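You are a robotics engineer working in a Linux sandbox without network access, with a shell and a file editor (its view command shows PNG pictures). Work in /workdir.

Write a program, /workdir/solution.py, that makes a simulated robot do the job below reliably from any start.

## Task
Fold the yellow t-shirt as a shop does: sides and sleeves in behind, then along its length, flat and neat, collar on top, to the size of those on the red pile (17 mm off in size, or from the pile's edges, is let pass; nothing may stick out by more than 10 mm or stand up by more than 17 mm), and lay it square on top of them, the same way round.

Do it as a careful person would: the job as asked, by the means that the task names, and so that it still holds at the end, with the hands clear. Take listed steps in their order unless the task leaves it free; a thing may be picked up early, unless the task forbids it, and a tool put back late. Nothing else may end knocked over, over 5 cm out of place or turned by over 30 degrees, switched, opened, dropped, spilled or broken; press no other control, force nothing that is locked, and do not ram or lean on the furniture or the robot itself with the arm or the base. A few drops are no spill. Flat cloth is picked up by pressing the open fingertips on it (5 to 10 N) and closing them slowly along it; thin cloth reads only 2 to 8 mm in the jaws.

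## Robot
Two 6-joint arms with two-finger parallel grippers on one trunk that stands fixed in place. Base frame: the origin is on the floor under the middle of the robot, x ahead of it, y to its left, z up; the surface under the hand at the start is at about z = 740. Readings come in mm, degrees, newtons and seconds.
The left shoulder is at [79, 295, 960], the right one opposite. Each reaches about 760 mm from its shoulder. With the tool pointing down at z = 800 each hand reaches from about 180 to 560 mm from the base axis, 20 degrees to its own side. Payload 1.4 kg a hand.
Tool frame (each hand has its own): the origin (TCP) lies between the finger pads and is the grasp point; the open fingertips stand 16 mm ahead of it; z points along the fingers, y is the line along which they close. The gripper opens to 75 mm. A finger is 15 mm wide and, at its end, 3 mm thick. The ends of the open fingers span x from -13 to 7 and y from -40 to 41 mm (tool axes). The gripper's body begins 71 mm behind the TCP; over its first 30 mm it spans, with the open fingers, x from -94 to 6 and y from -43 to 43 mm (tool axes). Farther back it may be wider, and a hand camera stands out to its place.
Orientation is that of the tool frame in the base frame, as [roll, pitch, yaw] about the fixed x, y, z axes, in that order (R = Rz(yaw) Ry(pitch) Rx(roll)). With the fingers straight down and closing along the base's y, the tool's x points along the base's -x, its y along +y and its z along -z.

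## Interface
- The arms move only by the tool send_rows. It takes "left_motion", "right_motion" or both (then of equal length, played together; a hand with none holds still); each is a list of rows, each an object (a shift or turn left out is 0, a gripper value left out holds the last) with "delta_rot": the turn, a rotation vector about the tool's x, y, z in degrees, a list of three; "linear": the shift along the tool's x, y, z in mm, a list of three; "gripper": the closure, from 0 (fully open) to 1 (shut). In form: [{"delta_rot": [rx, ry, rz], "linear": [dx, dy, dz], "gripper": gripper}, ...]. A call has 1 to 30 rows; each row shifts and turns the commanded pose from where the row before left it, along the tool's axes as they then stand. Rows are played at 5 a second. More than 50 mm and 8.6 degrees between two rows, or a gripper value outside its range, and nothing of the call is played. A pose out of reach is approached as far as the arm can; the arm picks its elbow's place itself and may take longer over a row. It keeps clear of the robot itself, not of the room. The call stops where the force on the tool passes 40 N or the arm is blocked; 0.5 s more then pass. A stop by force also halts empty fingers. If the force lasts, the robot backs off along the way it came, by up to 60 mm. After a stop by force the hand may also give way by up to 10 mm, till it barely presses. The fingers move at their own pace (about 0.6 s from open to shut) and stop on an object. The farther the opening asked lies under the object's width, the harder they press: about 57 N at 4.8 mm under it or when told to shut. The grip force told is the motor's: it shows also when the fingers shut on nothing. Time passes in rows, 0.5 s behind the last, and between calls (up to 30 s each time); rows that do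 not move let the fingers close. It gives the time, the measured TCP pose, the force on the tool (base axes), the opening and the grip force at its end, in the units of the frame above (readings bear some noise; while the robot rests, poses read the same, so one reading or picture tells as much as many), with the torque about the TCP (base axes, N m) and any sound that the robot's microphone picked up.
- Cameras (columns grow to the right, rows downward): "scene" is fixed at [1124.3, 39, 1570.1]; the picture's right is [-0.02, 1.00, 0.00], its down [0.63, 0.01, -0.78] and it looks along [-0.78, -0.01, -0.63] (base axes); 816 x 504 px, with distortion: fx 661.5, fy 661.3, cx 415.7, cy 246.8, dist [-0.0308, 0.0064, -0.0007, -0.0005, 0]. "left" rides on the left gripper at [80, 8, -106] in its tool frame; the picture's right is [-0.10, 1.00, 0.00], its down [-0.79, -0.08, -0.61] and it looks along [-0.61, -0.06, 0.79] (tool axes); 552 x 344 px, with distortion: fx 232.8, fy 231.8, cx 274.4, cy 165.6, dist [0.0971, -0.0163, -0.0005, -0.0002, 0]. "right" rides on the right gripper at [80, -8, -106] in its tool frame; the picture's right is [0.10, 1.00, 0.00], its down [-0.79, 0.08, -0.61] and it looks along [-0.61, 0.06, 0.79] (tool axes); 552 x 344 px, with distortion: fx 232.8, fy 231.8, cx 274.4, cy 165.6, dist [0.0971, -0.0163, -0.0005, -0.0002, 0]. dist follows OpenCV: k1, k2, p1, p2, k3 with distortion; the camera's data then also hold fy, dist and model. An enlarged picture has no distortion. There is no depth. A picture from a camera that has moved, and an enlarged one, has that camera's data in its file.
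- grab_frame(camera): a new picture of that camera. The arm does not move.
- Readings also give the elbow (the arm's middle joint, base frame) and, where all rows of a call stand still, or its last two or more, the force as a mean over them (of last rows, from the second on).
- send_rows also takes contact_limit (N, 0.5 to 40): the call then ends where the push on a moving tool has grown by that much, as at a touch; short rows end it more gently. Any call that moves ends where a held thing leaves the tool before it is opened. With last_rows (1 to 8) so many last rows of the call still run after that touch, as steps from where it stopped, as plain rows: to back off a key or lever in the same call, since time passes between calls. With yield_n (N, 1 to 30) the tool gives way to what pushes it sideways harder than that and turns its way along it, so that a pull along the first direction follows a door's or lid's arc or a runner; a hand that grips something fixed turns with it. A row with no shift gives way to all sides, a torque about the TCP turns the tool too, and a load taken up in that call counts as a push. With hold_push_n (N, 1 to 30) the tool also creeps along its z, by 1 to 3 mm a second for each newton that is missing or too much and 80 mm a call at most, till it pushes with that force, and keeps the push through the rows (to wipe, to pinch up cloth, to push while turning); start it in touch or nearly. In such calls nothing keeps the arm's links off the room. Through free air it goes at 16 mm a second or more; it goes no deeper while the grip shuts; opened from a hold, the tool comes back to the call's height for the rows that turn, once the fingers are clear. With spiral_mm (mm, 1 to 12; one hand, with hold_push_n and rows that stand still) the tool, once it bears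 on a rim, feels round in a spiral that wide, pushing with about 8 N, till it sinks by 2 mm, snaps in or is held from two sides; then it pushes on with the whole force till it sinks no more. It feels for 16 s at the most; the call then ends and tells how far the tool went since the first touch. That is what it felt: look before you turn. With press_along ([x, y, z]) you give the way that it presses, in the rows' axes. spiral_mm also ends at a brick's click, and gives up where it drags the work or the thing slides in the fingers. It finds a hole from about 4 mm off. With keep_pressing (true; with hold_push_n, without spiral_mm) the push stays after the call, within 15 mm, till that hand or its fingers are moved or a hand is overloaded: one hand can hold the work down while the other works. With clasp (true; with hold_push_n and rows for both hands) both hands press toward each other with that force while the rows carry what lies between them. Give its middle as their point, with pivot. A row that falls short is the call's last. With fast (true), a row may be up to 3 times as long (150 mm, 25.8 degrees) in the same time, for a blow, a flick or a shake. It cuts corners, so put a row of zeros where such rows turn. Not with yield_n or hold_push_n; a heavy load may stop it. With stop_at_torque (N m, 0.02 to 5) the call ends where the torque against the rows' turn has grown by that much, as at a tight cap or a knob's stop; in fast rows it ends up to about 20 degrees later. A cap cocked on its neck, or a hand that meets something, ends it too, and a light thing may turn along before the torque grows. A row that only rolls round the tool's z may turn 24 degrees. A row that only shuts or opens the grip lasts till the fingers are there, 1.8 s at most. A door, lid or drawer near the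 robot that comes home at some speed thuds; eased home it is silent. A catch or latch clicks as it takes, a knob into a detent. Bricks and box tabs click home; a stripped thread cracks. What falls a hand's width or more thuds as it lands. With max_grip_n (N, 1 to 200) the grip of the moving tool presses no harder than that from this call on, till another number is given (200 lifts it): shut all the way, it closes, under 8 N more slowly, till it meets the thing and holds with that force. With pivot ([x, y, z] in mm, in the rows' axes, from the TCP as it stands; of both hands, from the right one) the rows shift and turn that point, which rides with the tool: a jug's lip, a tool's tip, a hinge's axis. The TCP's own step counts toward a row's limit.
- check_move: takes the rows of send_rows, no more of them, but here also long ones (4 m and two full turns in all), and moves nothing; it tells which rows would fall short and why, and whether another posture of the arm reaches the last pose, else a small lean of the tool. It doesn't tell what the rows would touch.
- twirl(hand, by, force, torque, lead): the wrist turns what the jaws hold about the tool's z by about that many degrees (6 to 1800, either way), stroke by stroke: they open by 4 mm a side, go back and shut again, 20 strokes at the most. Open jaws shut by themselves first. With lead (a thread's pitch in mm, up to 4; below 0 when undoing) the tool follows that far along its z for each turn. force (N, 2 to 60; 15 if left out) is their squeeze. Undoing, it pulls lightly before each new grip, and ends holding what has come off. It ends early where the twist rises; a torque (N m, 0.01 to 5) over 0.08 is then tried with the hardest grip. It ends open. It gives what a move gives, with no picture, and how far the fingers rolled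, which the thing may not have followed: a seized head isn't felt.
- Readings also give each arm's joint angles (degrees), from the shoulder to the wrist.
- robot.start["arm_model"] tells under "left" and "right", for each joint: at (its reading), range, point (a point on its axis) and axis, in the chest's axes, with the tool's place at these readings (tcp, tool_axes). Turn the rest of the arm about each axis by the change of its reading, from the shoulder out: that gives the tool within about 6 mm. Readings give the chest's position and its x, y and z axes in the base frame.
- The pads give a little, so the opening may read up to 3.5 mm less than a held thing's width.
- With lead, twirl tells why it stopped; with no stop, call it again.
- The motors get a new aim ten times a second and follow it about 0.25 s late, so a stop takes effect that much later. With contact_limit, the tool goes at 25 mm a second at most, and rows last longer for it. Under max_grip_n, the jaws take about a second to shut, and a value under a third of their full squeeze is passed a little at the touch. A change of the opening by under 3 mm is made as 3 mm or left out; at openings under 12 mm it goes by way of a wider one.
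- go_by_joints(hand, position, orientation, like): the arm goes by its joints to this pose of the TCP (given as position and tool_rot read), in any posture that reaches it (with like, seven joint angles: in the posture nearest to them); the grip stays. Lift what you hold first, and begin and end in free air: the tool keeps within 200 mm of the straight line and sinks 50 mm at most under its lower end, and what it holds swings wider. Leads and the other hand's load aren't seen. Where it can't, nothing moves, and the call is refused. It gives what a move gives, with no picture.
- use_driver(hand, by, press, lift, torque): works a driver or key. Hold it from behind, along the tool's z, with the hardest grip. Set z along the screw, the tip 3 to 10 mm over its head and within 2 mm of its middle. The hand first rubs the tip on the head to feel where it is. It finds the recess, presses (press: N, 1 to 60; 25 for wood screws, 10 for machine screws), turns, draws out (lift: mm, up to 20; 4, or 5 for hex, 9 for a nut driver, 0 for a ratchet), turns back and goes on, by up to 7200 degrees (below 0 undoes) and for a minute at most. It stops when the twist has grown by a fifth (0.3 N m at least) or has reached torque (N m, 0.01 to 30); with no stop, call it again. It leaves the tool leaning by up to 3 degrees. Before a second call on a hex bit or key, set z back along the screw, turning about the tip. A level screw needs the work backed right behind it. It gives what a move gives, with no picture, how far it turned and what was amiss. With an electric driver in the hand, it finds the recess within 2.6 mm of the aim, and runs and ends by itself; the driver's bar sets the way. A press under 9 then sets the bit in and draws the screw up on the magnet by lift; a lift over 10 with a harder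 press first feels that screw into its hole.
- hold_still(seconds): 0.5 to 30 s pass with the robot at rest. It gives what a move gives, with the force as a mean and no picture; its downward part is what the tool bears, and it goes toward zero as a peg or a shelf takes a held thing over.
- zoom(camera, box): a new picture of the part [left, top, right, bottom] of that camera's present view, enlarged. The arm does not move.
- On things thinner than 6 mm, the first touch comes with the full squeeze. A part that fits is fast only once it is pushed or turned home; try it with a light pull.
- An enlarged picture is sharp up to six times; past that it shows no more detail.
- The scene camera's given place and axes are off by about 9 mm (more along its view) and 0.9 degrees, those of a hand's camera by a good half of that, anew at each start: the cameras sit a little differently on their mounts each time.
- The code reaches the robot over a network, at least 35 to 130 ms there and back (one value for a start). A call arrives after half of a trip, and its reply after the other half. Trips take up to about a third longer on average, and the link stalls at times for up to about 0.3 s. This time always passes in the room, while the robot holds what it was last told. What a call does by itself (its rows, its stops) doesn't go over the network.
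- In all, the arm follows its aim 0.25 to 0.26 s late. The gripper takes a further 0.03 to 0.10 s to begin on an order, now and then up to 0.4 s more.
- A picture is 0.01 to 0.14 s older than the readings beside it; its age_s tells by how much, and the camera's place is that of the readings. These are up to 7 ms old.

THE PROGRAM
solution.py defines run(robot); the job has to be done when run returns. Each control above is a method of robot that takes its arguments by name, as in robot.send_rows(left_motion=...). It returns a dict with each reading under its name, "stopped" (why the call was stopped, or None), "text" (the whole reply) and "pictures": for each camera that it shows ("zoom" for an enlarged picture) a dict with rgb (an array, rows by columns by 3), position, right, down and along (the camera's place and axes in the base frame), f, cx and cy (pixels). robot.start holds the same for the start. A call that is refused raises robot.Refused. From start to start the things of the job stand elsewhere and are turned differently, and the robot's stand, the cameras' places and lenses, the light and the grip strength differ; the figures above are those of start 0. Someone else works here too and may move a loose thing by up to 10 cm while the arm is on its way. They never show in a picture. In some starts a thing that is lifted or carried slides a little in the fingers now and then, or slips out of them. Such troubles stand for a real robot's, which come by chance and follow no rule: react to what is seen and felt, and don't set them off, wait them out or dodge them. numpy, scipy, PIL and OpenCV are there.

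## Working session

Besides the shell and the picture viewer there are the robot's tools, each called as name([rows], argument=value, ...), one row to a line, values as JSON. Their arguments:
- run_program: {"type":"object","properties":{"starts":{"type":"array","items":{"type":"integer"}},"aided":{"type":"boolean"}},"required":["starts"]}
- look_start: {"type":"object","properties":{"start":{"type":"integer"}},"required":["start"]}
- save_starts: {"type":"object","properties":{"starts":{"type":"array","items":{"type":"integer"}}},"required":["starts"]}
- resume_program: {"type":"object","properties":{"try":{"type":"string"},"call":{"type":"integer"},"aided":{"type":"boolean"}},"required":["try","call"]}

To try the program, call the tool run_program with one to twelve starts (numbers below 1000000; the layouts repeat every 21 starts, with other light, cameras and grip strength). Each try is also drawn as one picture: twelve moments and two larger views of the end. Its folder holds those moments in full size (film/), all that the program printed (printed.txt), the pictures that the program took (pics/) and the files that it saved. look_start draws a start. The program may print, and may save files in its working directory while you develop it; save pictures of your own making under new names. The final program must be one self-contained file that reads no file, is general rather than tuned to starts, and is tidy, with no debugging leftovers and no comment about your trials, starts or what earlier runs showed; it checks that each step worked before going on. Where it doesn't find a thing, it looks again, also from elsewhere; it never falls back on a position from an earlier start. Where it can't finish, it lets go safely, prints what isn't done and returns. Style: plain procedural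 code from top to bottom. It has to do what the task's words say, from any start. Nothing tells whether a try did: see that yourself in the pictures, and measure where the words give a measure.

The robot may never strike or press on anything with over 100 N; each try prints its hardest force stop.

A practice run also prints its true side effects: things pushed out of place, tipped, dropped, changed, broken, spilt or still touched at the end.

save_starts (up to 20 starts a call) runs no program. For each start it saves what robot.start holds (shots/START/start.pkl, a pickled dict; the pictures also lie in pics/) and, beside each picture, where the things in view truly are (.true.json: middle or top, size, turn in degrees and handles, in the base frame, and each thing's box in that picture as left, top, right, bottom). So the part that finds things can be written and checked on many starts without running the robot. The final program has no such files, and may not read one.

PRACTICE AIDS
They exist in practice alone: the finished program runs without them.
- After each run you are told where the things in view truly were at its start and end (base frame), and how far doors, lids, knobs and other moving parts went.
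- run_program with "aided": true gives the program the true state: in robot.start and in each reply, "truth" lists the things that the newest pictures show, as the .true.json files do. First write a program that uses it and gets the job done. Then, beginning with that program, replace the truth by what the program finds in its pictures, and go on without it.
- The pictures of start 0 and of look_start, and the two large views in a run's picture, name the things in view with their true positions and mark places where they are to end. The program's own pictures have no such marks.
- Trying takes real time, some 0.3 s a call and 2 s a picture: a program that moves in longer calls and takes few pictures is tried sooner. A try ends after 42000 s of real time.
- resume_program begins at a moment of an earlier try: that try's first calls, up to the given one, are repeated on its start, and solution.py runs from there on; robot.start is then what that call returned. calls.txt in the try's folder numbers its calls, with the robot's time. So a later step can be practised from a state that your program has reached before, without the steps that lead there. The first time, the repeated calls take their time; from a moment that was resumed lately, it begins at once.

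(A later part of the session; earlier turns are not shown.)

```bash
cd /workdir/dev; cat parts/p1_arm.py parts/p2_sight.py
```

```text
# ---------------------------------------------------------------- the arms

JOINT_LOW = np.array([-148.0, -88, 24, -88, 20, -118])
JOINT_HIGH = np.array([173.0, 118, 175, 88, 160, 118])
STIFFNESS = np.array([80.0, 80, 80, 10, 10, 10])         # N m per radian
UPPER_ARM, FOREARM, FOREARM_CRANK, WRIST = 264.0, 252.3, 13.76, 73.8
WRIST_TO_TIP = np.array([47.0, 0, 182.5])                # tool axes; the tip is midway between the fingertips
TIP_TO_TCP = np.array([-3.0, 0, -16])
FULL_OPENING = 75.0
PLATFORM = np.array([[-60.0, -420, 833], [180, 420, 893]])
# Balls that cover a gripper and its camera: place from the tip in tool axes, and radius.
HAND_BALLS = np.array([[77.0, 0, -122, 20], [30, 0, -140, 16], [-47, 0, -135, 34], [-12, 30, -98, 16],
                       [-12, -30, -98, 16], [-82, 30, -98, 16], [-82, -30, -98, 16], [-18, 0, -55, 18]])
BALL_RADII = np.r_[[40.0, 40, 52, 40, 40, 42, 40, 36], HAND_BALLS[:, 3]]
PARKED = np.array([-55.0, -15, 95, 75, 90, 0])


def arm_model(hand, errors):
    """An arm with these errors: of its joints (offset, sag, play), of its camera and of its root."""
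    offset, sag, play, camera_shift, camera_turn, shift, tilt = np.split(errors, [6, 12, 18, 21, 24, 27])
    return SimpleNamespace(side=SIDE[hand], root=[60, 300 * SIDE[hand], 960] + shift, upright=twist(np.r_[tilt, 0]),
                           offset=offset, sag=sag, play=play, camera_shift=camera_shift, camera_turn=camera_turn)


AS_TOLD = {hand: arm_model(hand, np.zeros(29)) for hand in HANDS}


def arm_chain(arm, q):
    """For joint angles: a point on each joint's axis, the axes, the tip's place and the tool's axes."""
    q, s = np.moveaxis(np.asarray(q, float), -1, 0), arm.side
    plane = arm.upright @ turn(2, -s * q[0])
    shoulder = arm.root + 20 * plane[..., 0]
    elbow = shoulder + UPPER_ARM * (plane @ turn(1, q[1]))[..., 2]
    knuckle = elbow + FOREARM * (plane @ turn(1, q[1] + q[2] - FOREARM_CRANK))[..., 2]
    pitched = plane @ turn(1, q[1] + q[2] + q[3])
    wrist = knuckle + WRIST * pitched[..., 2]
    tool = pitched @ turn(0, -s * (q[4] - 90)) @ turn(2, -s * q[5])
    points = np.stack([shoulder - 20 * plane[..., 0], shoulder, elbow, knuckle, wrist, wrist], -2)
    axes = np.stack([-s * plane[..., 2]] + 3 * [plane[..., 1]] + [-s * pitched[..., 0], -s * tool[..., 2]], -2)
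    return points, axes, wrist + tool @ WRIST_TO_TIP, tool


def tip_pose(arm, q):
    return arm_chain(arm, q)[2:]


def joints_for(arm, tip, tool):
    """Joint angles for a pose; beyond the arm's reach the elbow comes out straight, outside its range."""
    s = arm.side
    wrist = (tip - tool @ WRIST_TO_TIP - arm.root) @ arm.upright
    swing = bearing(wrist)
    m = turn(2, -swing) @ (arm.upright.T @ tool)
    pitch = (np.arctan2(m[..., 0, 2], m[..., 2, 2]) + 1) % (2 * np.pi) - 1
    out = length(wrist[..., :2]) - 20 - WRIST * np.sin(pitch)
    up = wrist[..., 2] - WRIST * np.cos(pitch)
    bend = np.arccos(np.clip((out ** 2 + up ** 2 - UPPER_ARM ** 2 - FOREARM ** 2) / (2 * UPPER_ARM * FOREARM), -1, 1))
    shoulder = np.degrees(np.arctan2(out, up) - np.arctan2(FOREARM * np.sin(bend), UPPER_ARM + FOREARM * np.cos(bend)))
    elbow = np.degrees(bend) + FOREARM_CRANK
    return np.stack([-s * swing, shoulder, elbow, np.degrees(pitch) - shoulder - elbow,
                     90 + s * np.degrees(np.arcsin(np.clip(m[..., 1, 2], -1, 1))),
                     -s * np.degrees(np.arctan2(m[..., 1, 0], m[..., 1, 1]))], -1)


def pointing_down(yaw, lean=0.0, roll=0.0):
    """Tool axes with the fingers down and leaning toward yaw; with no roll the jaws close across that way."""
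    return turn(2, yaw) @ turn(1, 180 - np.asarray(lean, float)) @ turn(2, roll)


def joint_room(arm, q):
    return np.minimum(q - arm.offset - JOINT_LOW, JOINT_HIGH - q + arm.offset).min(-1)


def arm_balls(arm, q):
    points, axes, tip, tool = arm_chain(arm, q)
    _, shoulder, elbow, knuckle, wrist, _ = np.moveaxis(points, -2, 0)
    links = [(2 * shoulder + elbow) / 3, (shoulder + 2 * elbow) / 3, elbow, (2 * elbow + knuckle) / 3,
             (elbow + 2 * knuckle) / 3, knuckle, wrist + 60 * arm.side * axes[..., 4, :], wrist]
    return np.concatenate([np.stack(links, -2), tip[..., None, :] + HAND_BALLS[:, :3] @ np.swapaxes(tool, -1, -2)], -2)


def room_around(balls, floor):
    """Least gap from an arm to the robot's platform and to the level `floor`."""
    outside = np.maximum(np.maximum(PLATFORM[0] - balls, balls - PLATFORM[1]), 0)
    return (np.minimum(length(outside) - 14, balls[..., 2] - floor) - BALL_RADII)[..., 2:].min(-1)


def room_between(balls, others):
    squares = (balls ** 2).sum(-1)[..., None] + (others ** 2).sum(-1)[..., None, :] - 2 * balls @ np.swapaxes(others, -1, -2)
    return (np.sqrt(np.abs(squares)) - BALL_RADII[:, None] - BALL_RADII).min((-1, -2))


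def weight_torques(arm, q):
    """Torque of the arm's own weight about each joint, N m."""
    points, axes, _, tool = arm_chain(arm, q)
    _, shoulder, elbow, knuckle, wrist, _ = np.moveaxis(points, -2, 0)
    masses = [(1.4, (shoulder + elbow) / 2), (0.95, (elbow + knuckle) / 2), (0.46, 0.2 * knuckle + 0.8 * wrist),
              (0.38, wrist), (0.7, wrist + tool @ [5, 0, 80])]
    return sum((np.cross(place[..., None, :] - points, [0, 0, -0.00981 * mass]) * axes).sum(-1) * (np.arange(6) <= link)
               for link, (mass, place) in enumerate(masses, 1))


def joint_error(arm, torques):
    """How far the joints truly stand from their readings."""
    return arm.offset + arm.sag * torques + arm.play * np.tanh(torques / 0.05)


def pushing(arm, q, force):
    """The joint aim with which the soft arm, held at q, pushes its tip with this force."""
    points, axes, tip, _ = arm_chain(arm, q)
    return q + np.degrees((np.cross(tip[..., None, :] - points, force) * axes).sum(-1) / 1000 / STIFFNESS)


def as_read(arm, q):
    return q - joint_error(arm, weight_torques(arm, q))


def as_true(arm, q):
    return q + joint_error(arm, weight_torques(arm, q))


def read_joints(reply, hand):
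    tool = Rotation.from_euler("xyz", reply[hand + "_tool_rot"], degrees=True).as_matrix()
    return joints_for(AS_TOLD[hand], reply[hand + "_position"] - tool @ TIP_TO_TCP, tool)


def joints_now(bot, hand):
    return as_true(bot.arms[hand], read_joints(bot.reply, hand))


def joints_aimed(bot, hand):
    return as_true(bot.arms[hand], bot.aim[hand])


def tip_now(bot, hand):
    return tip_pose(bot.arms[hand], joints_now(bot, hand))[0]


def row_steps(hand, path):
    """Shifts and turns of the TCP, in its own axes, along a path of joint angles."""
    tip, tool = tip_pose(AS_TOLD[hand], path)
    back = np.swapaxes(tool[:-1], 1, 2)
    shifts = (back @ np.diff(tip + tool @ TIP_TO_TCP, axis=0)[..., None])[..., 0]
    return shifts, Rotation.from_matrix(back @ tool[1:]).as_rotvec(degrees=True)


def play(bot, paths, openings=(), speed=220.0):
    """Move the hands together through true joint angles, with an opening (or None) for each step.

    Steps too long for one row at this speed (mm a second, one for all steps or for each) are divided.
    Tells whether the move ran to its end.
    """
    count = max(len(path) for path in paths.values())
    paths = {hand: np.vstack([bot.aim[hand], as_read(bot.arms[hand], np.array(path))])[np.minimum(np.arange(count + 1), len(path))]
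             for hand, path in paths.items()}
    parts = np.ones(count, int)
    for hand, path in paths.items():
        beyond_reach = np.maximum(JOINT_LOW[2] - path[1:, 2:3], 0)
        path[1:] = np.clip(path[1:] + beyond_reach * [0, -0.5, 1, -0.5, 0, 0], JOINT_LOW, JOINT_HIGH - 1.5)
        shifts, turns = row_steps(hand, path)
        parts = np.maximum(parts, np.ceil(np.maximum(5 * length(shifts) / speed, length(turns) / 17) - 0.1).astype(int))
    rows = {}
    for hand, path in paths.items():
        fine = np.vstack([path[:1]] + [between(a, b, n) for a, b, n in zip(path, path[1:], parts)])
        rows[hand] = [{"linear": s.tolist(), "delta_rot": t.tolist()} for s, t in zip(*row_steps(hand, fine))]
        for index, opening in zip(np.cumsum(parts) - parts, openings):
            if opening is not None:
                rows[hand][index]["gripper"] = float(1 - opening / FULL_OPENING)
        bot.aim[hand] = path[-1]
    fast = any(length(row["linear"]) > 49.9 or length(row["delta_rot"]) > 8.55 for hand in rows for row in rows[hand])
    for first in range(0, parts.sum(), 30):
        bot.reply = bot.robot.send_rows(**{hand + "_motion": rows[hand][first:first + 30] for hand in rows}, fast=bool(fast))
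        if bot.reply["stopped"] or "out of reach" in bot.reply["text"]:
            for hand in rows:
                bot.aim[hand] = read_joints(bot.reply, hand)
                bot.aim_lost.add(hand)
            return False
    return True


def shortfall(gaps):
    """By how much the gaps along each way (the last axis) get smaller than nothing and than they are at its ends."""
    return np.maximum(np.minimum(np.minimum(gaps[..., 0], gaps[..., -1]), 0)[..., None] - gaps, 0).max(-1)


def travel(bot, goals, opening=None):
    """Bring hands through free air to these joint angles, by a way on which the arms meet nothing."""
    ways, balls, costs = {}, {}, {}
    for hand, arm in bot.arms.items():
        start = joints_aimed(bot, hand)
        goal = goals.get(hand, start)
        detours = np.random.default_rng(0).normal([0, -10, 0, 0, 0, 0], [22, 18, 18, 20, 15, 10], (150, 6))
        vias = np.vstack([(start + goal) / 2, start, goal, (start + goal) / 2 + detours, start + detours[:40], goal + detours[:40]])
        vias = np.clip(vias, JOINT_LOW + 4, JOINT_HIGH - 4) if hand in goals else start[None]
        q = np.swapaxes(np.concatenate([np.linspace(start, vias, 9), between(vias, goal, 8)]), 0, 1)
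        own = arm_balls(arm, q)
        cost = (shortfall(room_around(own, bot.table_z + 60) - 5) + shortfall(tip_pose(arm, q)[0][..., 2] - bot.table_z - 130)
                + (np.diff(q, axis=1) ** 2).sum((1, 2)) / 500)
        kept = np.unique(np.r_[np.argsort(cost)[:90:3], np.arange(min(len(q), 3))])
        ways[hand], balls[hand], costs[hand] = q[kept], own[kept], cost[kept]
    total = costs["left"][:, None] + costs["right"] + shortfall(room_between(balls["left"][:, None], balls["right"]) - 28)
    best = dict(zip(HANDS, np.unravel_index(total.argmin(), total.shape)))
    return play(bot, {hand: ways[hand][best[hand], [4, 8, 12, 16]] for hand in goals}, [opening], 480)


def regain_aim(bot):
    """After a move that was cut short the commanded pose is unknown: command a known one."""
    for hand in sorted(bot.aim_lost):
        tip, tool = tip_pose(AS_TOLD[hand], bot.aim[hand])
        try:
            bot.reply = bot.robot.go_by_joints(hand=hand, position=(tip + tool @ TIP_TO_TCP).tolist(),
                                               orientation=Rotation.from_matrix(tool).as_euler("xyz", degrees=True).tolist(),
                                               like=bot.reply[hand + "_joint angles"])
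            bot.aim_lost.discard(hand)
        except bot.robot.Refused:
            bot.aim[hand] = read_joints(bot.reply, hand)
# ---------------------------------------------------------------- cameras

TABLE_TINT = np.array([0.175, 0.125])                    # log green over red, and over blue
# What the open and the shut gripper hide in the left hand's picture; the right hand's is its mirror image.
GRIPPER_OUTLINE = np.array([[205, 128], [228, 135], [228, 272], [268, 272], [272, 240], [328, 240], [316, 135],
                            [340, 118], [385, 175], [455, 225], [508, 288], [462, 344], [120, 344], [58, 280],
                            [110, 220], [170, 178]])
SHUT_OUTLINE = np.array([[255, 122], [294, 122], [355, 205], [415, 255], [450, 344], [99, 344], [134, 255], [190, 205]])
FINGERTIPS = np.array([[1.5, -39.5, 0], [1.5, 39.5, 0]])  # from the tip, with the gripper open
# Expected errors of an arm, in the order of arm_model, and their spread.
ARM_ERRORS = np.r_[np.zeros(6), 0, 0.05, 0.05, 0.3, 0.2, 0.2, 0, 0.1, 0.1, 0.1, 0.1, 0.15, np.zeros(9), 0, -0.9]
ARM_SPREAD = np.r_[[0.35] * 3, 2.5, 2, 2.5, 1e-3, 0.03, 0.04, 0.12, 0.15, 0.1, 1e-3, [0.05] * 5, [4] * 3, [0.35] * 3,
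                   [20] * 3, 0.25, 0.3]
MID_POSTURE = np.array([0.0, 30, 105, 45, 90, 0])        # here the readings place the tip best
SCENE_SPREAD = np.r_[[7.0] * 3, [0.7] * 3]


def gripper_mask(hand, shut=False):
    x, y = (SHUT_OUTLINE if shut else GRIPPER_OUTLINE).T
    return cv2.fillPoly(np.zeros((344, 552), np.uint8), [np.c_[x if hand == "left" else 549 - x, y]], 1) > 0


def tints(rgb):
    level = np.log(cv2.GaussianBlur(rgb.astype(np.float32), (0, 0), 0.7) + 4)
    return level[..., 1] - level[..., 0], level[..., 1] - level[..., 2], np.exp(level[..., 1])


def colour_cast(rgb):
    """A camera's cast, judged by the green of the table."""
    over_red, over_blue, light = tints(rgb)
    table = (over_red + over_blue > 0.2) & (over_red > 0.06) & (over_blue > 0) & (light > 70)
    if table.sum() < 500:
        return np.zeros(2)
    return np.array([np.median(over_red[table]), np.median(over_blue[table])]) - TABLE_TINT


def colour_masks(rgb, cast):
    """Three layers: where a picture shows the table, the yellow shirt and the red shirts."""
    over_red, over_blue, light = tints(rgb)
    over_red, over_blue = over_red - cast[0], over_blue - cast[1]
    table = (over_red + over_blue > 0.16) & (over_red > -0.01) & (over_blue > 0.02) & (over_blue < 0.33) & (light > 45)
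    yellow = (over_blue >= 0.33) & (over_red > -0.08 - 0.3 * over_blue) & (over_red < 0.1)
    red = (over_red < -0.25) & (over_blue < 0.12)
    return np.dstack([table, yellow, red]).astype(np.uint8) * 255


def rays(lens, pixels):
    """Directions, in the camera's axes, in which these pixels look."""
    matrix = np.array([[lens["f"], 0, lens["cx"]], [0, lens.get("fy", lens["f"]), lens["cy"]], [0, 0, 1]])
    flat = cv2.undistortPoints(np.asarray(pixels, float).reshape(-1, 1, 2), matrix,
                               np.asarray(lens.get("dist", np.zeros(5)), float))
    return unit(at_height(flat[:, 0], 1.0))


def pixels_of(lens, points):
    """Where points, given in the camera's axes, show in its picture."""
    x, y = (np.clip(points[..., i] / np.maximum(points[..., 2], 1e-3), -3, 3) for i in (0, 1))
    k1, k2, p1, p2 = (float(k) for k in lens.get("dist", np.zeros(5))[:4])
    r2 = np.minimum(x * x + y * y, 3)
    bulge = 1 + k1 * r2 + k2 * r2 * r2
    return np.stack([lens["cx"] + lens["f"] * (x * bulge + 2 * p1 * x * y + p2 * (r2 + 2 * x * x)),
                     lens["cy"] + lens.get("fy", lens["f"]) * (y * bulge + p1 * (r2 + 2 * y * y) + 2 * p2 * x * y)], -1)


def on_level(place, directions, z):
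    return (place + directions * (z - place[2]) / np.minimum(directions[..., 2:], -1e-3))[..., :2]


def told_pose(picture):
    axes = np.c_[picture["right"], picture["down"], picture["along"]]
    return np.array(picture["position"], float), Rotation.from_matrix(axes).as_matrix()
< truncated lines 287-315 >
...0 and rows[0] > 0:
            found[finger] = x - 28 + columns[:5].mean(), y - 24.5 + rows[:5].mean()
    return found


def whole_view(bot, camera, picture):
    """A camera's whole picture, with its colours sorted and the marks in it that serve to calibrate."""
    lens = {key: picture[key] for key in ("f", "fy", "cx", "cy", "dist") if key in picture}
    view = SimpleNamespace(camera=camera, lens=lens, rgb=picture["rgb"], told=told_pose(picture), nudge=np.zeros(3),
                           masks=colour_masks(picture["rgb"], bot.casts[camera]))
    hidden = np.zeros(view.rgb.shape[:2], bool)
    if camera in HANDS:
        hidden = gripper_mask(camera, bot.reply[camera + "_gripper_width"] < 25)
        view.q = read_joints(bot.reply, camera)
        view.torques = weight_torques(AS_TOLD[camera], view.q)
    view.rim = table_rim(view.lens, view.masks[..., 0].copy(), hidden)
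    view.masks[hidden] = 0
    return view


def snap(bot, camera):
    return whole_view(bot, camera, bot.robot.grab_frame(camera=camera)["pictures"][camera])


def camera_pose(bot, view, arm=None):
    """The true place and axes of the camera that took a view."""
    if view.camera not in HANDS:
        return view.told[0] + bot.scene_errors[:3], view.told[1] @ twist(bot.scene_errors[3:] + view.nudge)
    arm = arm or bot.arms[view.camera]
    tip, tool = tip_pose(arm, view.q + joint_error(arm, view.torques))
    place, axes = bot.mounts[view.camera]
    return tip + tool @ (place + arm.camera_shift), tool @ axes @ twist(arm.camera_turn + view.nudge)


# ---------------------------------------------------------------- calibration on the table's rim

# Postures, the same for both arms, that work every joint while the cameras see the table.
SURVEY = np.array([[-45.0, -5, 135, 10, 120, -105], [-25, 30, 40, 55, 65, -105], [15, 35, 60, 75, 65, -90],
                   [25, 10, 35, 80, 85, -80], [0, 30, 75, 50, 60, -60], [-50, 25, 95, 80, 45, -30],
                   [35, -15, 75, 75, 65, -35], [20, 0, 90, 70, 55, 5], [30, -15, 105, 80, 100, 40],
                   [10, 50, 40, 60, 110, 70]])[::-1]


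def rim_on_table(bot, view):
    """Middles and outward bearings of a view's stretches of rim."""
    place, axes = camera_pose(bot, view)
    ends = on_level(place, view.rim @ axes.T, bot.table_z)
    return ends.mean(1), bearing(ends[:, 1] - ends[:, 0]) - 90


def rim_sides(bot, view):
    return np.round((rim_on_table(bot, view)[1] - bot.table[0]) / 90).astype(int) % 4


def guess_table(bot):
    """The table as its turn and the distances of its four edges from the origin."""
    middles, outward = (np.concatenate(x) for x in zip(*(rim_on_table(bot, view) for view in bot.views)))
    middles, outward = middles[length(middles) < 1600], outward[length(middles) < 1600]
    if len(middles) < 40:
        raise GiveUp("the table's edges were not found")
    angle = max(range(-45, 45), key=lambda a: np.exp(-(wrap(outward - a, 90) / 5) ** 2).sum())
    reaches = []
    for side in angle + 90 * np.arange(4):
        along = np.abs(wrap(outward - side)) < 15
        reaches.append(np.median(middles[along] @ heading(side)) if along.sum() > 5 else 3000.0)
    bot.table = np.array([angle] + reaches)


def rim_misfit(place, axes, rim, sides, table, table_z):
    """By what angle, in radians, rays to the rim from cameras at these places miss the table's edges."""
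    outward = table[0] + 90 * sides
    normals = unit(np.cross(at_height(heading(outward) * table[1 + sides, None], table_z) - place, at_height(heading(outward + 90), 0)))
    return ((axes @ rim[..., None])[..., 0] * normals).sum(1)


def calibrate(bot, tolerances):
    """Fit the errors of both arms and all cameras, and the table's place, to the rim and fingertips seen so far."""
    spread = np.r_[ARM_SPREAD, ARM_SPREAD, SCENE_SPREAD, 20, [300] * 4, 1.5]
    expected = np.r_[ARM_ERRORS, ARM_ERRORS, np.zeros(6), bot.table, TABLE_HEIGHT]
    owned = {"left": np.arange(29), "right": np.arange(29, 58), "scene": np.arange(58, 64)}
    x = np.r_[bot.errors, bot.table, bot.table_z]

    def misfit(x, camera):
        views = [view for view in bot.views if view.camera == camera]
        errors, firm = x[owned[camera]], []
        if camera in HANDS:
            arm, (place, axes) = arm_model(camera, errors), bot.mounts[camera]
            fingertips = pixels_of(bot.lenses[camera], (FINGERTIPS - place - arm.camera_shift) @ axes @ twist(arm.camera_turn))
            off_reading = tip_pose(arm, as_true(arm, MID_POSTURE))[0] - tip_pose(AS_TOLD[camera], MID_POSTURE)[0]
            firm = np.r_[np.nan_to_num(fingertips - bot.fingertips[camera]).ravel(), off_reading / 3]
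            places, turns = camera_pose(bot, SimpleNamespace(camera=camera, nudge=0, q=np.array([view.q for view in views]),
                                                             torques=np.array([view.torques for view in views])), arm)
        else:
            places, turns = (np.array([views[0].told[0] + errors[:3]]), np.array([views[0].told[1] @ twist(errors[3:])]))
        owner = np.repeat(np.arange(len(views)), [len(view.rim) for view in views])
        rim = np.vstack([view.rim[:, 0] for view in views])
        return np.r_[rim_misfit(places[owner], turns[owner], rim, sides[camera], x[64:69], x[69]) * views[0].lens["f"], firm]

    for tolerance in tolerances:
        sides = {camera: np.concatenate([rim_sides(bot, view) for view in bot.views if view.camera == camera]) for camera in owned}
        normal, gradient = np.eye(len(x)), (x - expected) / spread
        for camera, own in owned.items():
            now = misfit(x, camera)
            slopes = np.zeros((len(now), len(x)))
            for column in np.r_[own, 64:70]:
                slopes[:, column] = (misfit(x + 1e-4 * spread * (np.arange(len(x)) == column), camera) - now) / 1e-4
            weights = 0.5 / tolerance ** 2 / (1 + (now / tolerance) ** 2) ** 2
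            weights[len(sides[camera]):] = 1 / (1 + (now[len(sides[camera]):] / 15) ** 2)
            normal += slopes.T * weights @ slopes
            gradient += slopes.T * weights @ now
        x = x - spread * np.linalg.solve(normal, gradient)
        set_errors(bot, x[:64])
        bot.table, bot.table_z = x[64:69], x[69]


def set_errors(bot, errors):
    bot.errors, bot.scene_errors = errors, errors[58:]
    bot.arms = {"left": arm_model("left", errors[:29]), "right": arm_model("right", errors[29:58])}


def settle_view(bot, view):
    """Take out what play in the joints has left of a single view's error."""
    sides = rim_sides(bot, view)

    def misfit(nudge):
        view.nudge = nudge
        return np.r_[rim_misfit(*camera_pose(bot, view), view.rim[:, 0], sides, bot.table, bot.table_z) * view.lens["f"], nudge / 0.2]

    view.nudge = least_squares(misfit, np.zeros(3), loss="cauchy", f_scale=1.5, max_nfev=12).x


def table_room(bot, points):
    """How far points lie inside the table's rim."""
    return (bot.table[1:] - points @ heading(bot.table[0] + 90 * np.arange(4)).T).min(-1)


def wake(robot):
    """All that the program knows about the robot, set up from the start's readings."""
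    start = robot.start
    bot = SimpleNamespace(robot=robot, reply=start, aim={hand: read_joints(start, hand) for hand in HANDS}, aim_lost=set(),
                          table=None, table_z=TABLE_HEIGHT, pile=None, mounts={}, lenses={}, fingertips={},
                          casts={camera: colour_cast(picture["rgb"]) for camera, picture in start["pictures"].items()})
    set_errors(bot, np.r_[ARM_ERRORS, ARM_ERRORS, np.zeros(6)])
    for hand in HANDS:
        tip, tool = tip_pose(AS_TOLD[hand], bot.aim[hand])
        place, axes = told_pose(start["pictures"][hand])
        bot.mounts[hand] = tool.T @ (place - tip), tool.T @ axes
        bot.lenses[hand] = start["pictures"][hand]
    bot.views = [whole_view(bot, camera, picture) for camera, picture in start["pictures"].items()]
    bot.lookouts = {hand: lookouts(hand) for hand in HANDS}
    return bot


def survey(bot):
    for posture in SURVEY:
        travel(bot, {hand: posture for hand in HANDS}, FULL_OPENING)
        bot.views += [snap(bot, hand) for hand in HANDS]
    bot.fingertips = {hand: fingertip_pixels(bot, hand) for hand in HANDS}
    guess_table(bot)
    calibrate(bot, (20, 12, 7, 4, 2, 1.2, 1))


# ---------------------------------------------------------------- the table seen from above

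CELL = 2.0
MAP_ORIGIN = np.array([-200.0, -900.0])
MAP_SHAPE = (600, 900)


def map_points(cells):
    return MAP_ORIGIN + CELL * np.asarray(cells, float)


def map_value(layer, points):
    return ndimage.map_coordinates(layer, np.moveaxis((points - MAP_ORIGIN) / CELL, -1, 0), order=1, output=float, mode="nearest")


def lookouts(hand):
    """Postures from which a hand can look, high above the table and on its own side of the robot."""
    q = np.random.default_rng(0).uniform([-75, -30, 30, 30, 35, -110], [45, 60, 130, 82, 145, 110], (12000, 6))
    balls = arm_balls(AS_TOLD[hand], q)
    tip, tool = tip_pose(AS_TOLD[hand], q)
    return q[(room_around(balls, 930) > 10) & (tip[:, 2] > 930) & ((SIDE[hand] * balls[..., 1] - BALL_RADII).min(1) > 20)
             & (SIDE[hand] * tip[:, 1] > 60) & (balls[:, 5:, 0].min(1) > 90) & (tool[:, 2, 2] < -0.6)][:2500]


def sight_quality(bot, hand, postures, points):
    """How well a hand's camera sees each point from each posture: 0 for not at all, 1 for straight from above."""
    tip, tool = tip_pose(bot.arms[hand], postures)
    place = tip + tool @ bot.mounts[hand][0]
    sight = points - place[:, None]
    clear = np.pad(~ndimage.binary_dilation(gripper_mask(hand), iterations=5)[10:-10, 10:-10], 10)
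    x, y = np.moveaxis(np.clip(pixels_of(bot.lenses[hand], sight @ (tool @ bot.mounts[hand][1])), 0, [551, 343]).astype(int), -1, 0)
    seen = clear[y, x]
    for z in PLATFORM[:, 2]:
        crossing = place[:, None, :2] + sight[..., :2] * (z - place[:, None, 2:]) / sight[..., 2:]
        seen &= ((crossing < PLATFORM[0, :2]) | (crossing > PLATFORM[1, :2])).any(-1)
    return seen * (0.3 + 0.7 * (sight[..., 2] / length(sight)) ** 2)


def look_at(bot, points, views, hands=HANDS):
    """New views of places on the table, from the postures that add most to the given views.

    Gives none where these already show the places about as well as they can be seen.
    """
    points = at_height(points[np.linspace(0, len(points) - 1, 120).astype(int)], bot.table_z)
    quality = {hand: sight_quality(bot, hand, bot.lookouts[hand], points) for hand in hands}
    covered = {hand: np.zeros(len(points)) for hand in HANDS}
    for view in views:
        if view.camera in HANDS:
            seen = sight_quality(bot, view.camera, as_true(bot.arms[view.camera], view.q)[None], points)[0]
            covered[view.camera] = np.maximum(covered[view.camera], seen)
    best = np.max([quality[hand].max(0) for hand in hands], 0)
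    if len(views) > 3 and (np.maximum(*covered.values()) < 0.78 * best).sum() < 2:
        return []
    goals = {}
    for hand in sorted(hands, key=lambda h: -quality[h].sum(1).max()):
        gain = (np.maximum(quality[hand] - np.maximum(*covered.values()), 0) ** 1.5
                + 0.1 * np.maximum(quality[hand] - covered[hand], 0) + 0.02 * quality[hand]).sum(1)
        goals[hand] = bot.lookouts[hand][gain.argmax()]
        covered[hand] = np.maximum(covered[hand], quality[hand][gain.argmax()])
    travel(bot, goals, FULL_OPENING)
    if hands == HANDS:
        regain_aim(bot)
    new = [snap(bot, hand) for hand in hands]
    if len(bot.views) < 50 and hands == HANDS:
        bot.views += new
        calibrate(bot, (1,))
    for view in new:
        settle_view(bot, view)
    return new


def seen_at(bot, view, layer, points):
    """What a layer of a view shows at a grid of points in space; 0 outside the picture."""
    place, axes = camera_pose(bot, view)
    pixels = pixels_of(view.lens, (points - place.astype(np.float32)) @ axes.astype(np.float32))
    return cv2.remap(layer, pixels.astype(np.float32), None, cv2.INTER_LINEAR)


def colour_map(bot, views, colour, z):
    """The largest patch at height z that some view shows in a colour (1 yellow, 2 red) and none shows as bare.

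    The far scene camera counts only where the hands' cameras show nothing.
    """
    points = at_height(map_points(np.moveaxis(np.indices(MAP_SHAPE), 0, -1)), z).astype(np.float32)
    near, far = np.zeros((2,) + MAP_SHAPE + (3,), bool)
    for view in views:
        shown = near if view.camera in HANDS else far
        shown |= seen_at(bot, view, view.masks, points) > [230, 127, 127]
    shown = np.where(cv2.morphologyEx(near.any(-1).astype(np.uint8), cv2.MORPH_CLOSE, disk(12))[..., None], near, far)
    bare = shown[..., 0] | (shown[..., 2] if colour == 1 and z > bot.pile.top else False)
    patch = shown[..., colour] & ~bare & (table_room(bot, points[..., :2]) > (12 if colour == 2 else -8))
    patch = cv2.morphologyEx(patch.astype(np.uint8), cv2.MORPH_CLOSE, disk(1))
    labels, count = ndimage.label(cv2.morphologyEx(patch, cv2.MORPH_OPEN, disk(1)))
    largest = 1 + np.argmax(np.bincount(labels.ravel(), minlength=2)[1:])
    return ndimage.binary_fill_holes(labels == largest)


def outline_of(patch):
    """The rim of a patch as points 4 mm apart, counter-clockwise."""
    contour = max(cv2.findContours(patch.astype(np.uint8), cv2.RETR_EXTERNAL, cv2.CHAIN_APPROX_NONE)[0], key=len)
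    ring = map_points(ndimage.gaussian_filter1d(contour[:, 0, ::-1].astype(float), 1.3, axis=0, mode="wrap"))
    along = np.r_[0, np.cumsum(length(np.diff(ring, axis=0)))]
    return np.stack([np.interp(np.arange(0, along[-1], 4.0), along, x) for x in ring.T], 1)


def shape_of(patch):
    """A patch with its outline, its cells and a map of the distance from it (below 0 inside)."""
    inside, outside = (cv2.distanceTransform(x.astype(np.uint8), cv2.DIST_L2, 5) for x in (patch, ~patch))
    return SimpleNamespace(patch=patch, outline=outline_of(patch), points=map_points(np.argwhere(patch)),
                           distance=CELL * np.where(patch, 0.5 - inside, outside - 0.5))


def find_patch(bot, colour, z, near, name):
    """Look for a coloured thing round the points `near`, or all over the table; look again till it is seen whole."""
    everywhere = np.mgrid[100:800:35, -750:750:35].reshape(2, -1).T.astype(float)
    everywhere = everywhere[table_room(bot, everywhere) > 0]
    views, shape = [], None
    for _ in range(6):
        new = look_at(bot, everywhere if near is None else near, views)
        if not new:
            break
        views += new if views else [snap(bot, "scene")] + new
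        patch = colour_map(bot, views, colour, z)
        shape = shape_of(patch) if patch.sum() * CELL ** 2 > 8000 else None
        near = None if shape is None else map_points(np.argwhere(np.abs(shape.distance - 10) < 15))
    if shape is None:
        raise GiveUp(f"the {name} was not found")
    shape.views = views
    return shape
```

```bash
cd /workdir/dev; cat parts/p2z_shape.py
```

```text
# ---------------------------------------------------------------- the shirt's shape

# One half of the flat shirt's outline in its own frame: x toward the collar, from the collar's top.
SHIRT_LENGTH, HALF_WIDTH = 430.0, 155.0
HALF_SHIRT = np.array([[-16.0, 0], [-12, 30], [0, 53], [-38, 134], [-72, 190], [-109, 243], [-189, 201], [-173, 157],
                       [-SHIRT_LENGTH, HALF_WIDTH], [-SHIRT_LENGTH, 0]])
CUFF, HEM_CORNER = HALF_SHIRT[5:7].mean(0), HALF_SHIRT[8]
SHIRT_CORNERS = np.vstack([HALF_SHIRT, HALF_SHIRT[-2::-1] * [1, -1]])
SHIRT_RIM = np.vstack([between(a, b, length(b - a) / 7) for a, b in zip(SHIRT_CORNERS, SHIRT_CORNERS[1:])])
RIM_X, RIM_Y = SHIRT_RIM.T
LYING_RIM = np.vstack([mirrored(point) for point in (*HALF_SHIRT[[2, 3, 5, 8]], (-230, 205), (-330, HALF_WIDTH), (-SHIRT_LENGTH, 50))])
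TOP_RIM = RIM_X > -200
YOKE_RIM = RIM_X > -50
HEM_RIM = RIM_X < -270
BODY_RIM = (RIM_X < -235) | (RIM_X > -22)
CUFF_RIM = (SHIRT_RIM @ [-0.47, 0.88] > 238) & TOP_RIM


def outward(outline, reach):
    """Bearings of a counter-clockwise outline's outer side."""
    return bearing(np.roll(outline, -reach, 0) - np.roll(outline, reach, 0)) - 90


def rim_gaps(shirt, pose):
    """For each point of the flat shirt's rim: how far outside the cloth it lies, and how well on the outline (0 to 1)."""
    places = to_table(pose, SHIRT_RIM)
    nearest = cKDTree(shirt.outline).query(places)[1]
    skew = wrap(outward(shirt.outline, 3)[nearest] - outward(SHIRT_RIM, 2) - pose[2])
    gaps = map_value(shirt.distance, places)
    return gaps, np.exp(-(gaps / 9) ** 2 - (skew / 30) ** 2)


def settle_pose(shirt, pose, points):
    return least_squares(lambda p: map_value(shirt.distance, to_table(p, points)), pose, loss="cauchy", f_scale=4,
                         x_scale=[1, 1, 0.3], max_nfev=25).x


def match_rim(shirt, part, angles=np.arange(0, 360, 3.0)):
    """The pose in which a part of the flat shirt's rim lies best on the outline, and the share of it that does."""
    outline, bearings = shirt.outline[::2], outward(shirt.outline, 3)[::2]
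    points, middle = SHIRT_RIM[part], SHIRT_RIM[part].mean(0)
    corner = outline.mean(0) - 600
    peaks = []
    for angle in angles:
        seen, model = np.nonzero(np.abs(wrap(bearings[:, None] - outward(SHIRT_RIM, 2)[part] - angle)) < 20)
        middles = outline[seen] - to_table(np.array([0, 0, angle]), points[model] - middle)
        votes = np.bincount(np.clip((middles - corner) / 6, 0, 199).astype(int) @ [200, 1], minlength=40000)
        votes = cv2.GaussianBlur(votes.reshape(200, 200).astype(np.float32), (0, 0), 1.1)
        place = corner + 6 * (np.array(np.unravel_index(votes.argmax(), votes.shape)) + 0.5)
        peaks.append((votes.max(), moved(np.r_[place, angle], *-middle)))
    heights = np.array([height for height, _ in peaks])
    summits = np.flatnonzero(heights == ndimage.maximum_filter1d(heights, 7, mode="wrap"))
    poses = [settle_pose(shirt, peaks[i][1], points) for i in summits[np.argsort(-heights[summits])[:5]]]
    shares = [rim_gaps(shirt, pose)[1][part].mean() for pose in poses]
    return poses[np.argmax(shares)], max(shares)


def covered(shirt, pose, low, high):
    """The share of a box, given in the frame of a pose, that is cloth."""
    points = np.mgrid[low[0]:high[0]:10, low[1]:high[1]:10].reshape(2, -1).T
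    return (map_value(shirt.distance, to_table(pose, points)) < 0).mean()


def find_neck(shirt):
    """The stretch of the outline that is most like a notch between two sloping shoulders: its misfit and the shirt's pose by it."""
    steps = np.arange(-28, 29)
    stretches = shirt.outline[(np.arange(len(shirt.outline))[:, None] + steps) % len(shirt.outline)]
    found = []
    for half in range(10, 16):
        right, left = stretches[:, 28 - half], stretches[:, 28 + half]
        across, width = unit(left - right), length(left - right)[:, None] / 2
        x, y = (((stretches - (left + right)[:, None] / 2) * axis[:, None]).sum(-1) for axis in (across[:, ::-1] * [1, -1], across))
        shapes = np.stack([(np.abs(steps) < half) * (1 - (y / width) ** 2), (steps < -half) * (-y - width), (steps > half) * (y - width)], -1)
        sizes = np.clip(-(shapes * x[..., None]).sum(1) / ((shapes ** 2).sum(1) + 1e-9), [9, 0.3, 0.3], [24, 1, 1])
        misses = (x + (shapes * sizes[:, None]).sum(-1)) * np.where(np.abs(steps) <= half + 2, 1, 0.35)
        misfit = np.sqrt((misses ** 2).mean(1)) + np.abs(width[:, 0] - 50) / 25
        best = misfit.argmin()
        found.append((misfit[best], np.r_[(left[best] + right[best]) / 2, bearing(across[best]) - 90]))
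    return min(found, key=lambda neck: neck[0])


def find_yoke(shirt, expected):
    """The shirt's pose by its neck and shoulders, or None; less is asked of them near a place where they are expected."""
    misfit, pose = find_neck(shirt)
    dev_say("neck? %.2f" % misfit, pose)  #DEV
    if misfit > (2.6 if expected is not None and length(pose[:2] - expected) < 90 else 1.65):
        pose, share = max((match_rim(shirt, TOP_RIM & (side * RIM_Y > -90)) for side in (1, -1)), key=lambda match: match[1])
        dev_say("one side? %.2f" % share, pose)  #DEV
        if share < 0.66:
            return None
    return pose if covered(shirt, pose, (-130, -90), (-45, 90)) > 0.85 else None


def find_hem(shirt):
    """The shirt's pose by its hem with both sides, or else with one; None if the outline shows neither."""
    pose, share = match_rim(shirt, HEM_RIM)
    dev_say("hem? %.2f" % share, pose)  #DEV
    if share > 0.7:
        return pose
    pose, share = max((match_rim(shirt, (RIM_X < -425) | ((RIM_X < -300) & (side * RIM_Y > 0))) for side in (1, -1)),
                      key=lambda match: match[1])
    dev_say("hem, one side? %.2f" % share, pose)  #DEV
    return pose if share > 0.83 else None


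def cloth_around(shirt, radius):
    """For each point of the outline, the share of a disk round it that is cloth: a quarter at a square corner."""
    counts = cKDTree(shirt.points).query_ball_point(shirt.outline, radius, return_length=True)
    return counts * CELL ** 2 / (np.pi * radius ** 2)


def tip_near(shirt, place, reach):
    """The sharpest point of the outline near a place on it."""
    distance = length(shirt.outline - place)
    return shirt.outline[np.argmin(np.where(distance < reach, cloth_around(shirt, 40), 1) + 0.001 * distance)]


def grip_at_tip(shirt, tip):
    """Where to pinch a tip of the outline, and the bearing along which the jaws should close."""
    inward = unit(shirt.points[length(shirt.points - tip) < 40].mean(0) - tip)
    return tip + 18 * inward, bearing(inward)


def grips_near(shirt, pose, points, inset):
    """The points nearest to the given ones that lie so far inside the cloth, all in the frame of a pose."""
    inside = from_table(pose, shirt.points[map_value(shirt.distance, shirt.points) < -inset])
    return inside[cKDTree(inside).query(points)[1]]


def measure_folded(shape, angle):
    """A folded shirt with its collar toward about this bearing: the pose of its middle, and its length and width."""
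    pose = np.r_[shape.points.mean(0), angle]
    for _ in range(4):
        x, y = from_table(pose, shape.outline).T
        facing = wrap(outward(shape.outline, 4) - pose[2])
        along = (x > x.min() + 25) & (x < x.max() - 45)
        left, right = along & (np.abs(facing - 90) < 40), along & (np.abs(facing + 90) < 40)
        bottom = (np.abs(facing) > 140) & (x < x.min() + 45)
        if min(left.sum(), right.sum(), bottom.sum()) < 5:
            raise Spoilt("the folded shirt has no clear edges")
        slopes = [np.polyfit(x[side], y[side], 1)[0] for side in (left, right)]
        low, high = np.array([np.median(x[bottom]), np.median(y[right])]), np.array([x.max(), np.median(y[left])])
        pose = moved(pose, *(low + high) / 2, np.degrees(np.arctan(np.mean(slopes))))
    return pose, high - low


def find_pile(bot, near=None):
    seen = find_patch(bot, 2, bot.table_z + 33, near, "red pile")
    centre, size, angle = cv2.minAreaRect(seen.outline.astype(np.float32))
    pose = np.r_[centre, angle + 90 * (size[1] > size[0])]
    ends = to_table(pose, [[x * max(size) / 2, y] for x in (1, -1) for y in np.linspace(-0.4, 0.4, 17) * min(size)])
    shoulders_ahead = np.diff(map_value(seen.distance, ends).reshape(2, -1).mean(1))[0] < 0
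    pose, size = measure_folded(seen, pose[2] + (0 if shoulders_ahead else 180))
    bot.pile = SimpleNamespace(pose=pose, size=size, top=bot.table_z + 42)
    dev_pile(bot)  #DEV


def find_shirt(bot, near=None, height=3):
    shirt = find_patch(bot, 1, bot.table_z + height, near, "yellow shirt")
    dev_look(bot, shirt, height)  #DEV
    return shirt


def close_up(bot, grid):
    """The brightness of a grid of points in space, from an enlarged picture by the hand that sees them best."""
    samples = grid[::14, ::15].reshape(-1, 3)
    postures = {hand: np.vstack([joints_now(bot, hand), bot.lookouts[hand]]) for hand in HANDS}
    quality = {hand: sight_quality(bot, hand, postures[hand], samples).min(1) + 0.15 * (np.arange(len(postures[hand])) == 0)
               for hand in HANDS}
    hand = max(HANDS, key=lambda hand: quality[hand].max())
    if quality[hand].argmax() > 0:
        travel(bot, {hand: postures[hand][quality[hand].argmax()]})
        regain_aim(bot)
    view = snap(bot, hand)
    settle_view(bot, view)
    place, axes = camera_pose(bot, view)
    pixels = pixels_of(view.lens, (samples - place) @ axes)
    box = np.clip(np.r_[pixels.min(0) - 4, pixels.max(0) + 4], [0, 0, 20, 20], [531, 323, 551, 343])
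    picture = bot.robot.zoom(camera=hand, box=box.astype(int).tolist())["pictures"]["zoom"]
    pixels = pixels_of({key: picture[key] for key in ("f", "cx", "cy")}, (grid - place) @ axes @ view.told[1].T @ told_pose(picture)[1])
    light = cv2.GaussianBlur(picture["rgb"][..., :2].mean(-1, dtype=np.float32), (0, 0), 0.8)
    return cv2.remap(light, pixels.astype(np.float32), None, cv2.INTER_LINEAR, borderMode=cv2.BORDER_REPLICATE)


def shows_front(bot, shirt, pose):
    """Whether the front of the shirt is on top: its deep neckline shows as two dark arcs well inside the outline."""
    grid = to_table(pose, np.moveaxis(np.mgrid[25:-116:-1, -90:91], 0, -1))
    picture = close_up(bot, at_height(grid, bot.table_z + 3))
    level = np.log(cv2.GaussianBlur(picture, (0, 0), 0.8) + 4)
    seams = np.minimum(cv2.morphologyEx(level, cv2.MORPH_BLACKHAT, disk(4)), 0.15) * (map_value(shirt.distance, grid) < -19)
    depth, bend, middle, y = np.meshgrid(np.arange(45, 90.0), np.arange(0.008, 0.02, 0.002), np.arange(-15, 16, 3), np.arange(-30, 31, 2))
    arcs = [ndimage.map_coordinates(seams, [25 + depth - inner - tighter * bend * y ** 2, 90 + middle + y], order=1).mean(-1)
            for inner, tighter in ((0, 1), (13, 1.25))]
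    dev_face(bot, pose, picture, np.minimum(*arcs).max())  #DEV
    return np.minimum(*arcs).max() > 0.042
```

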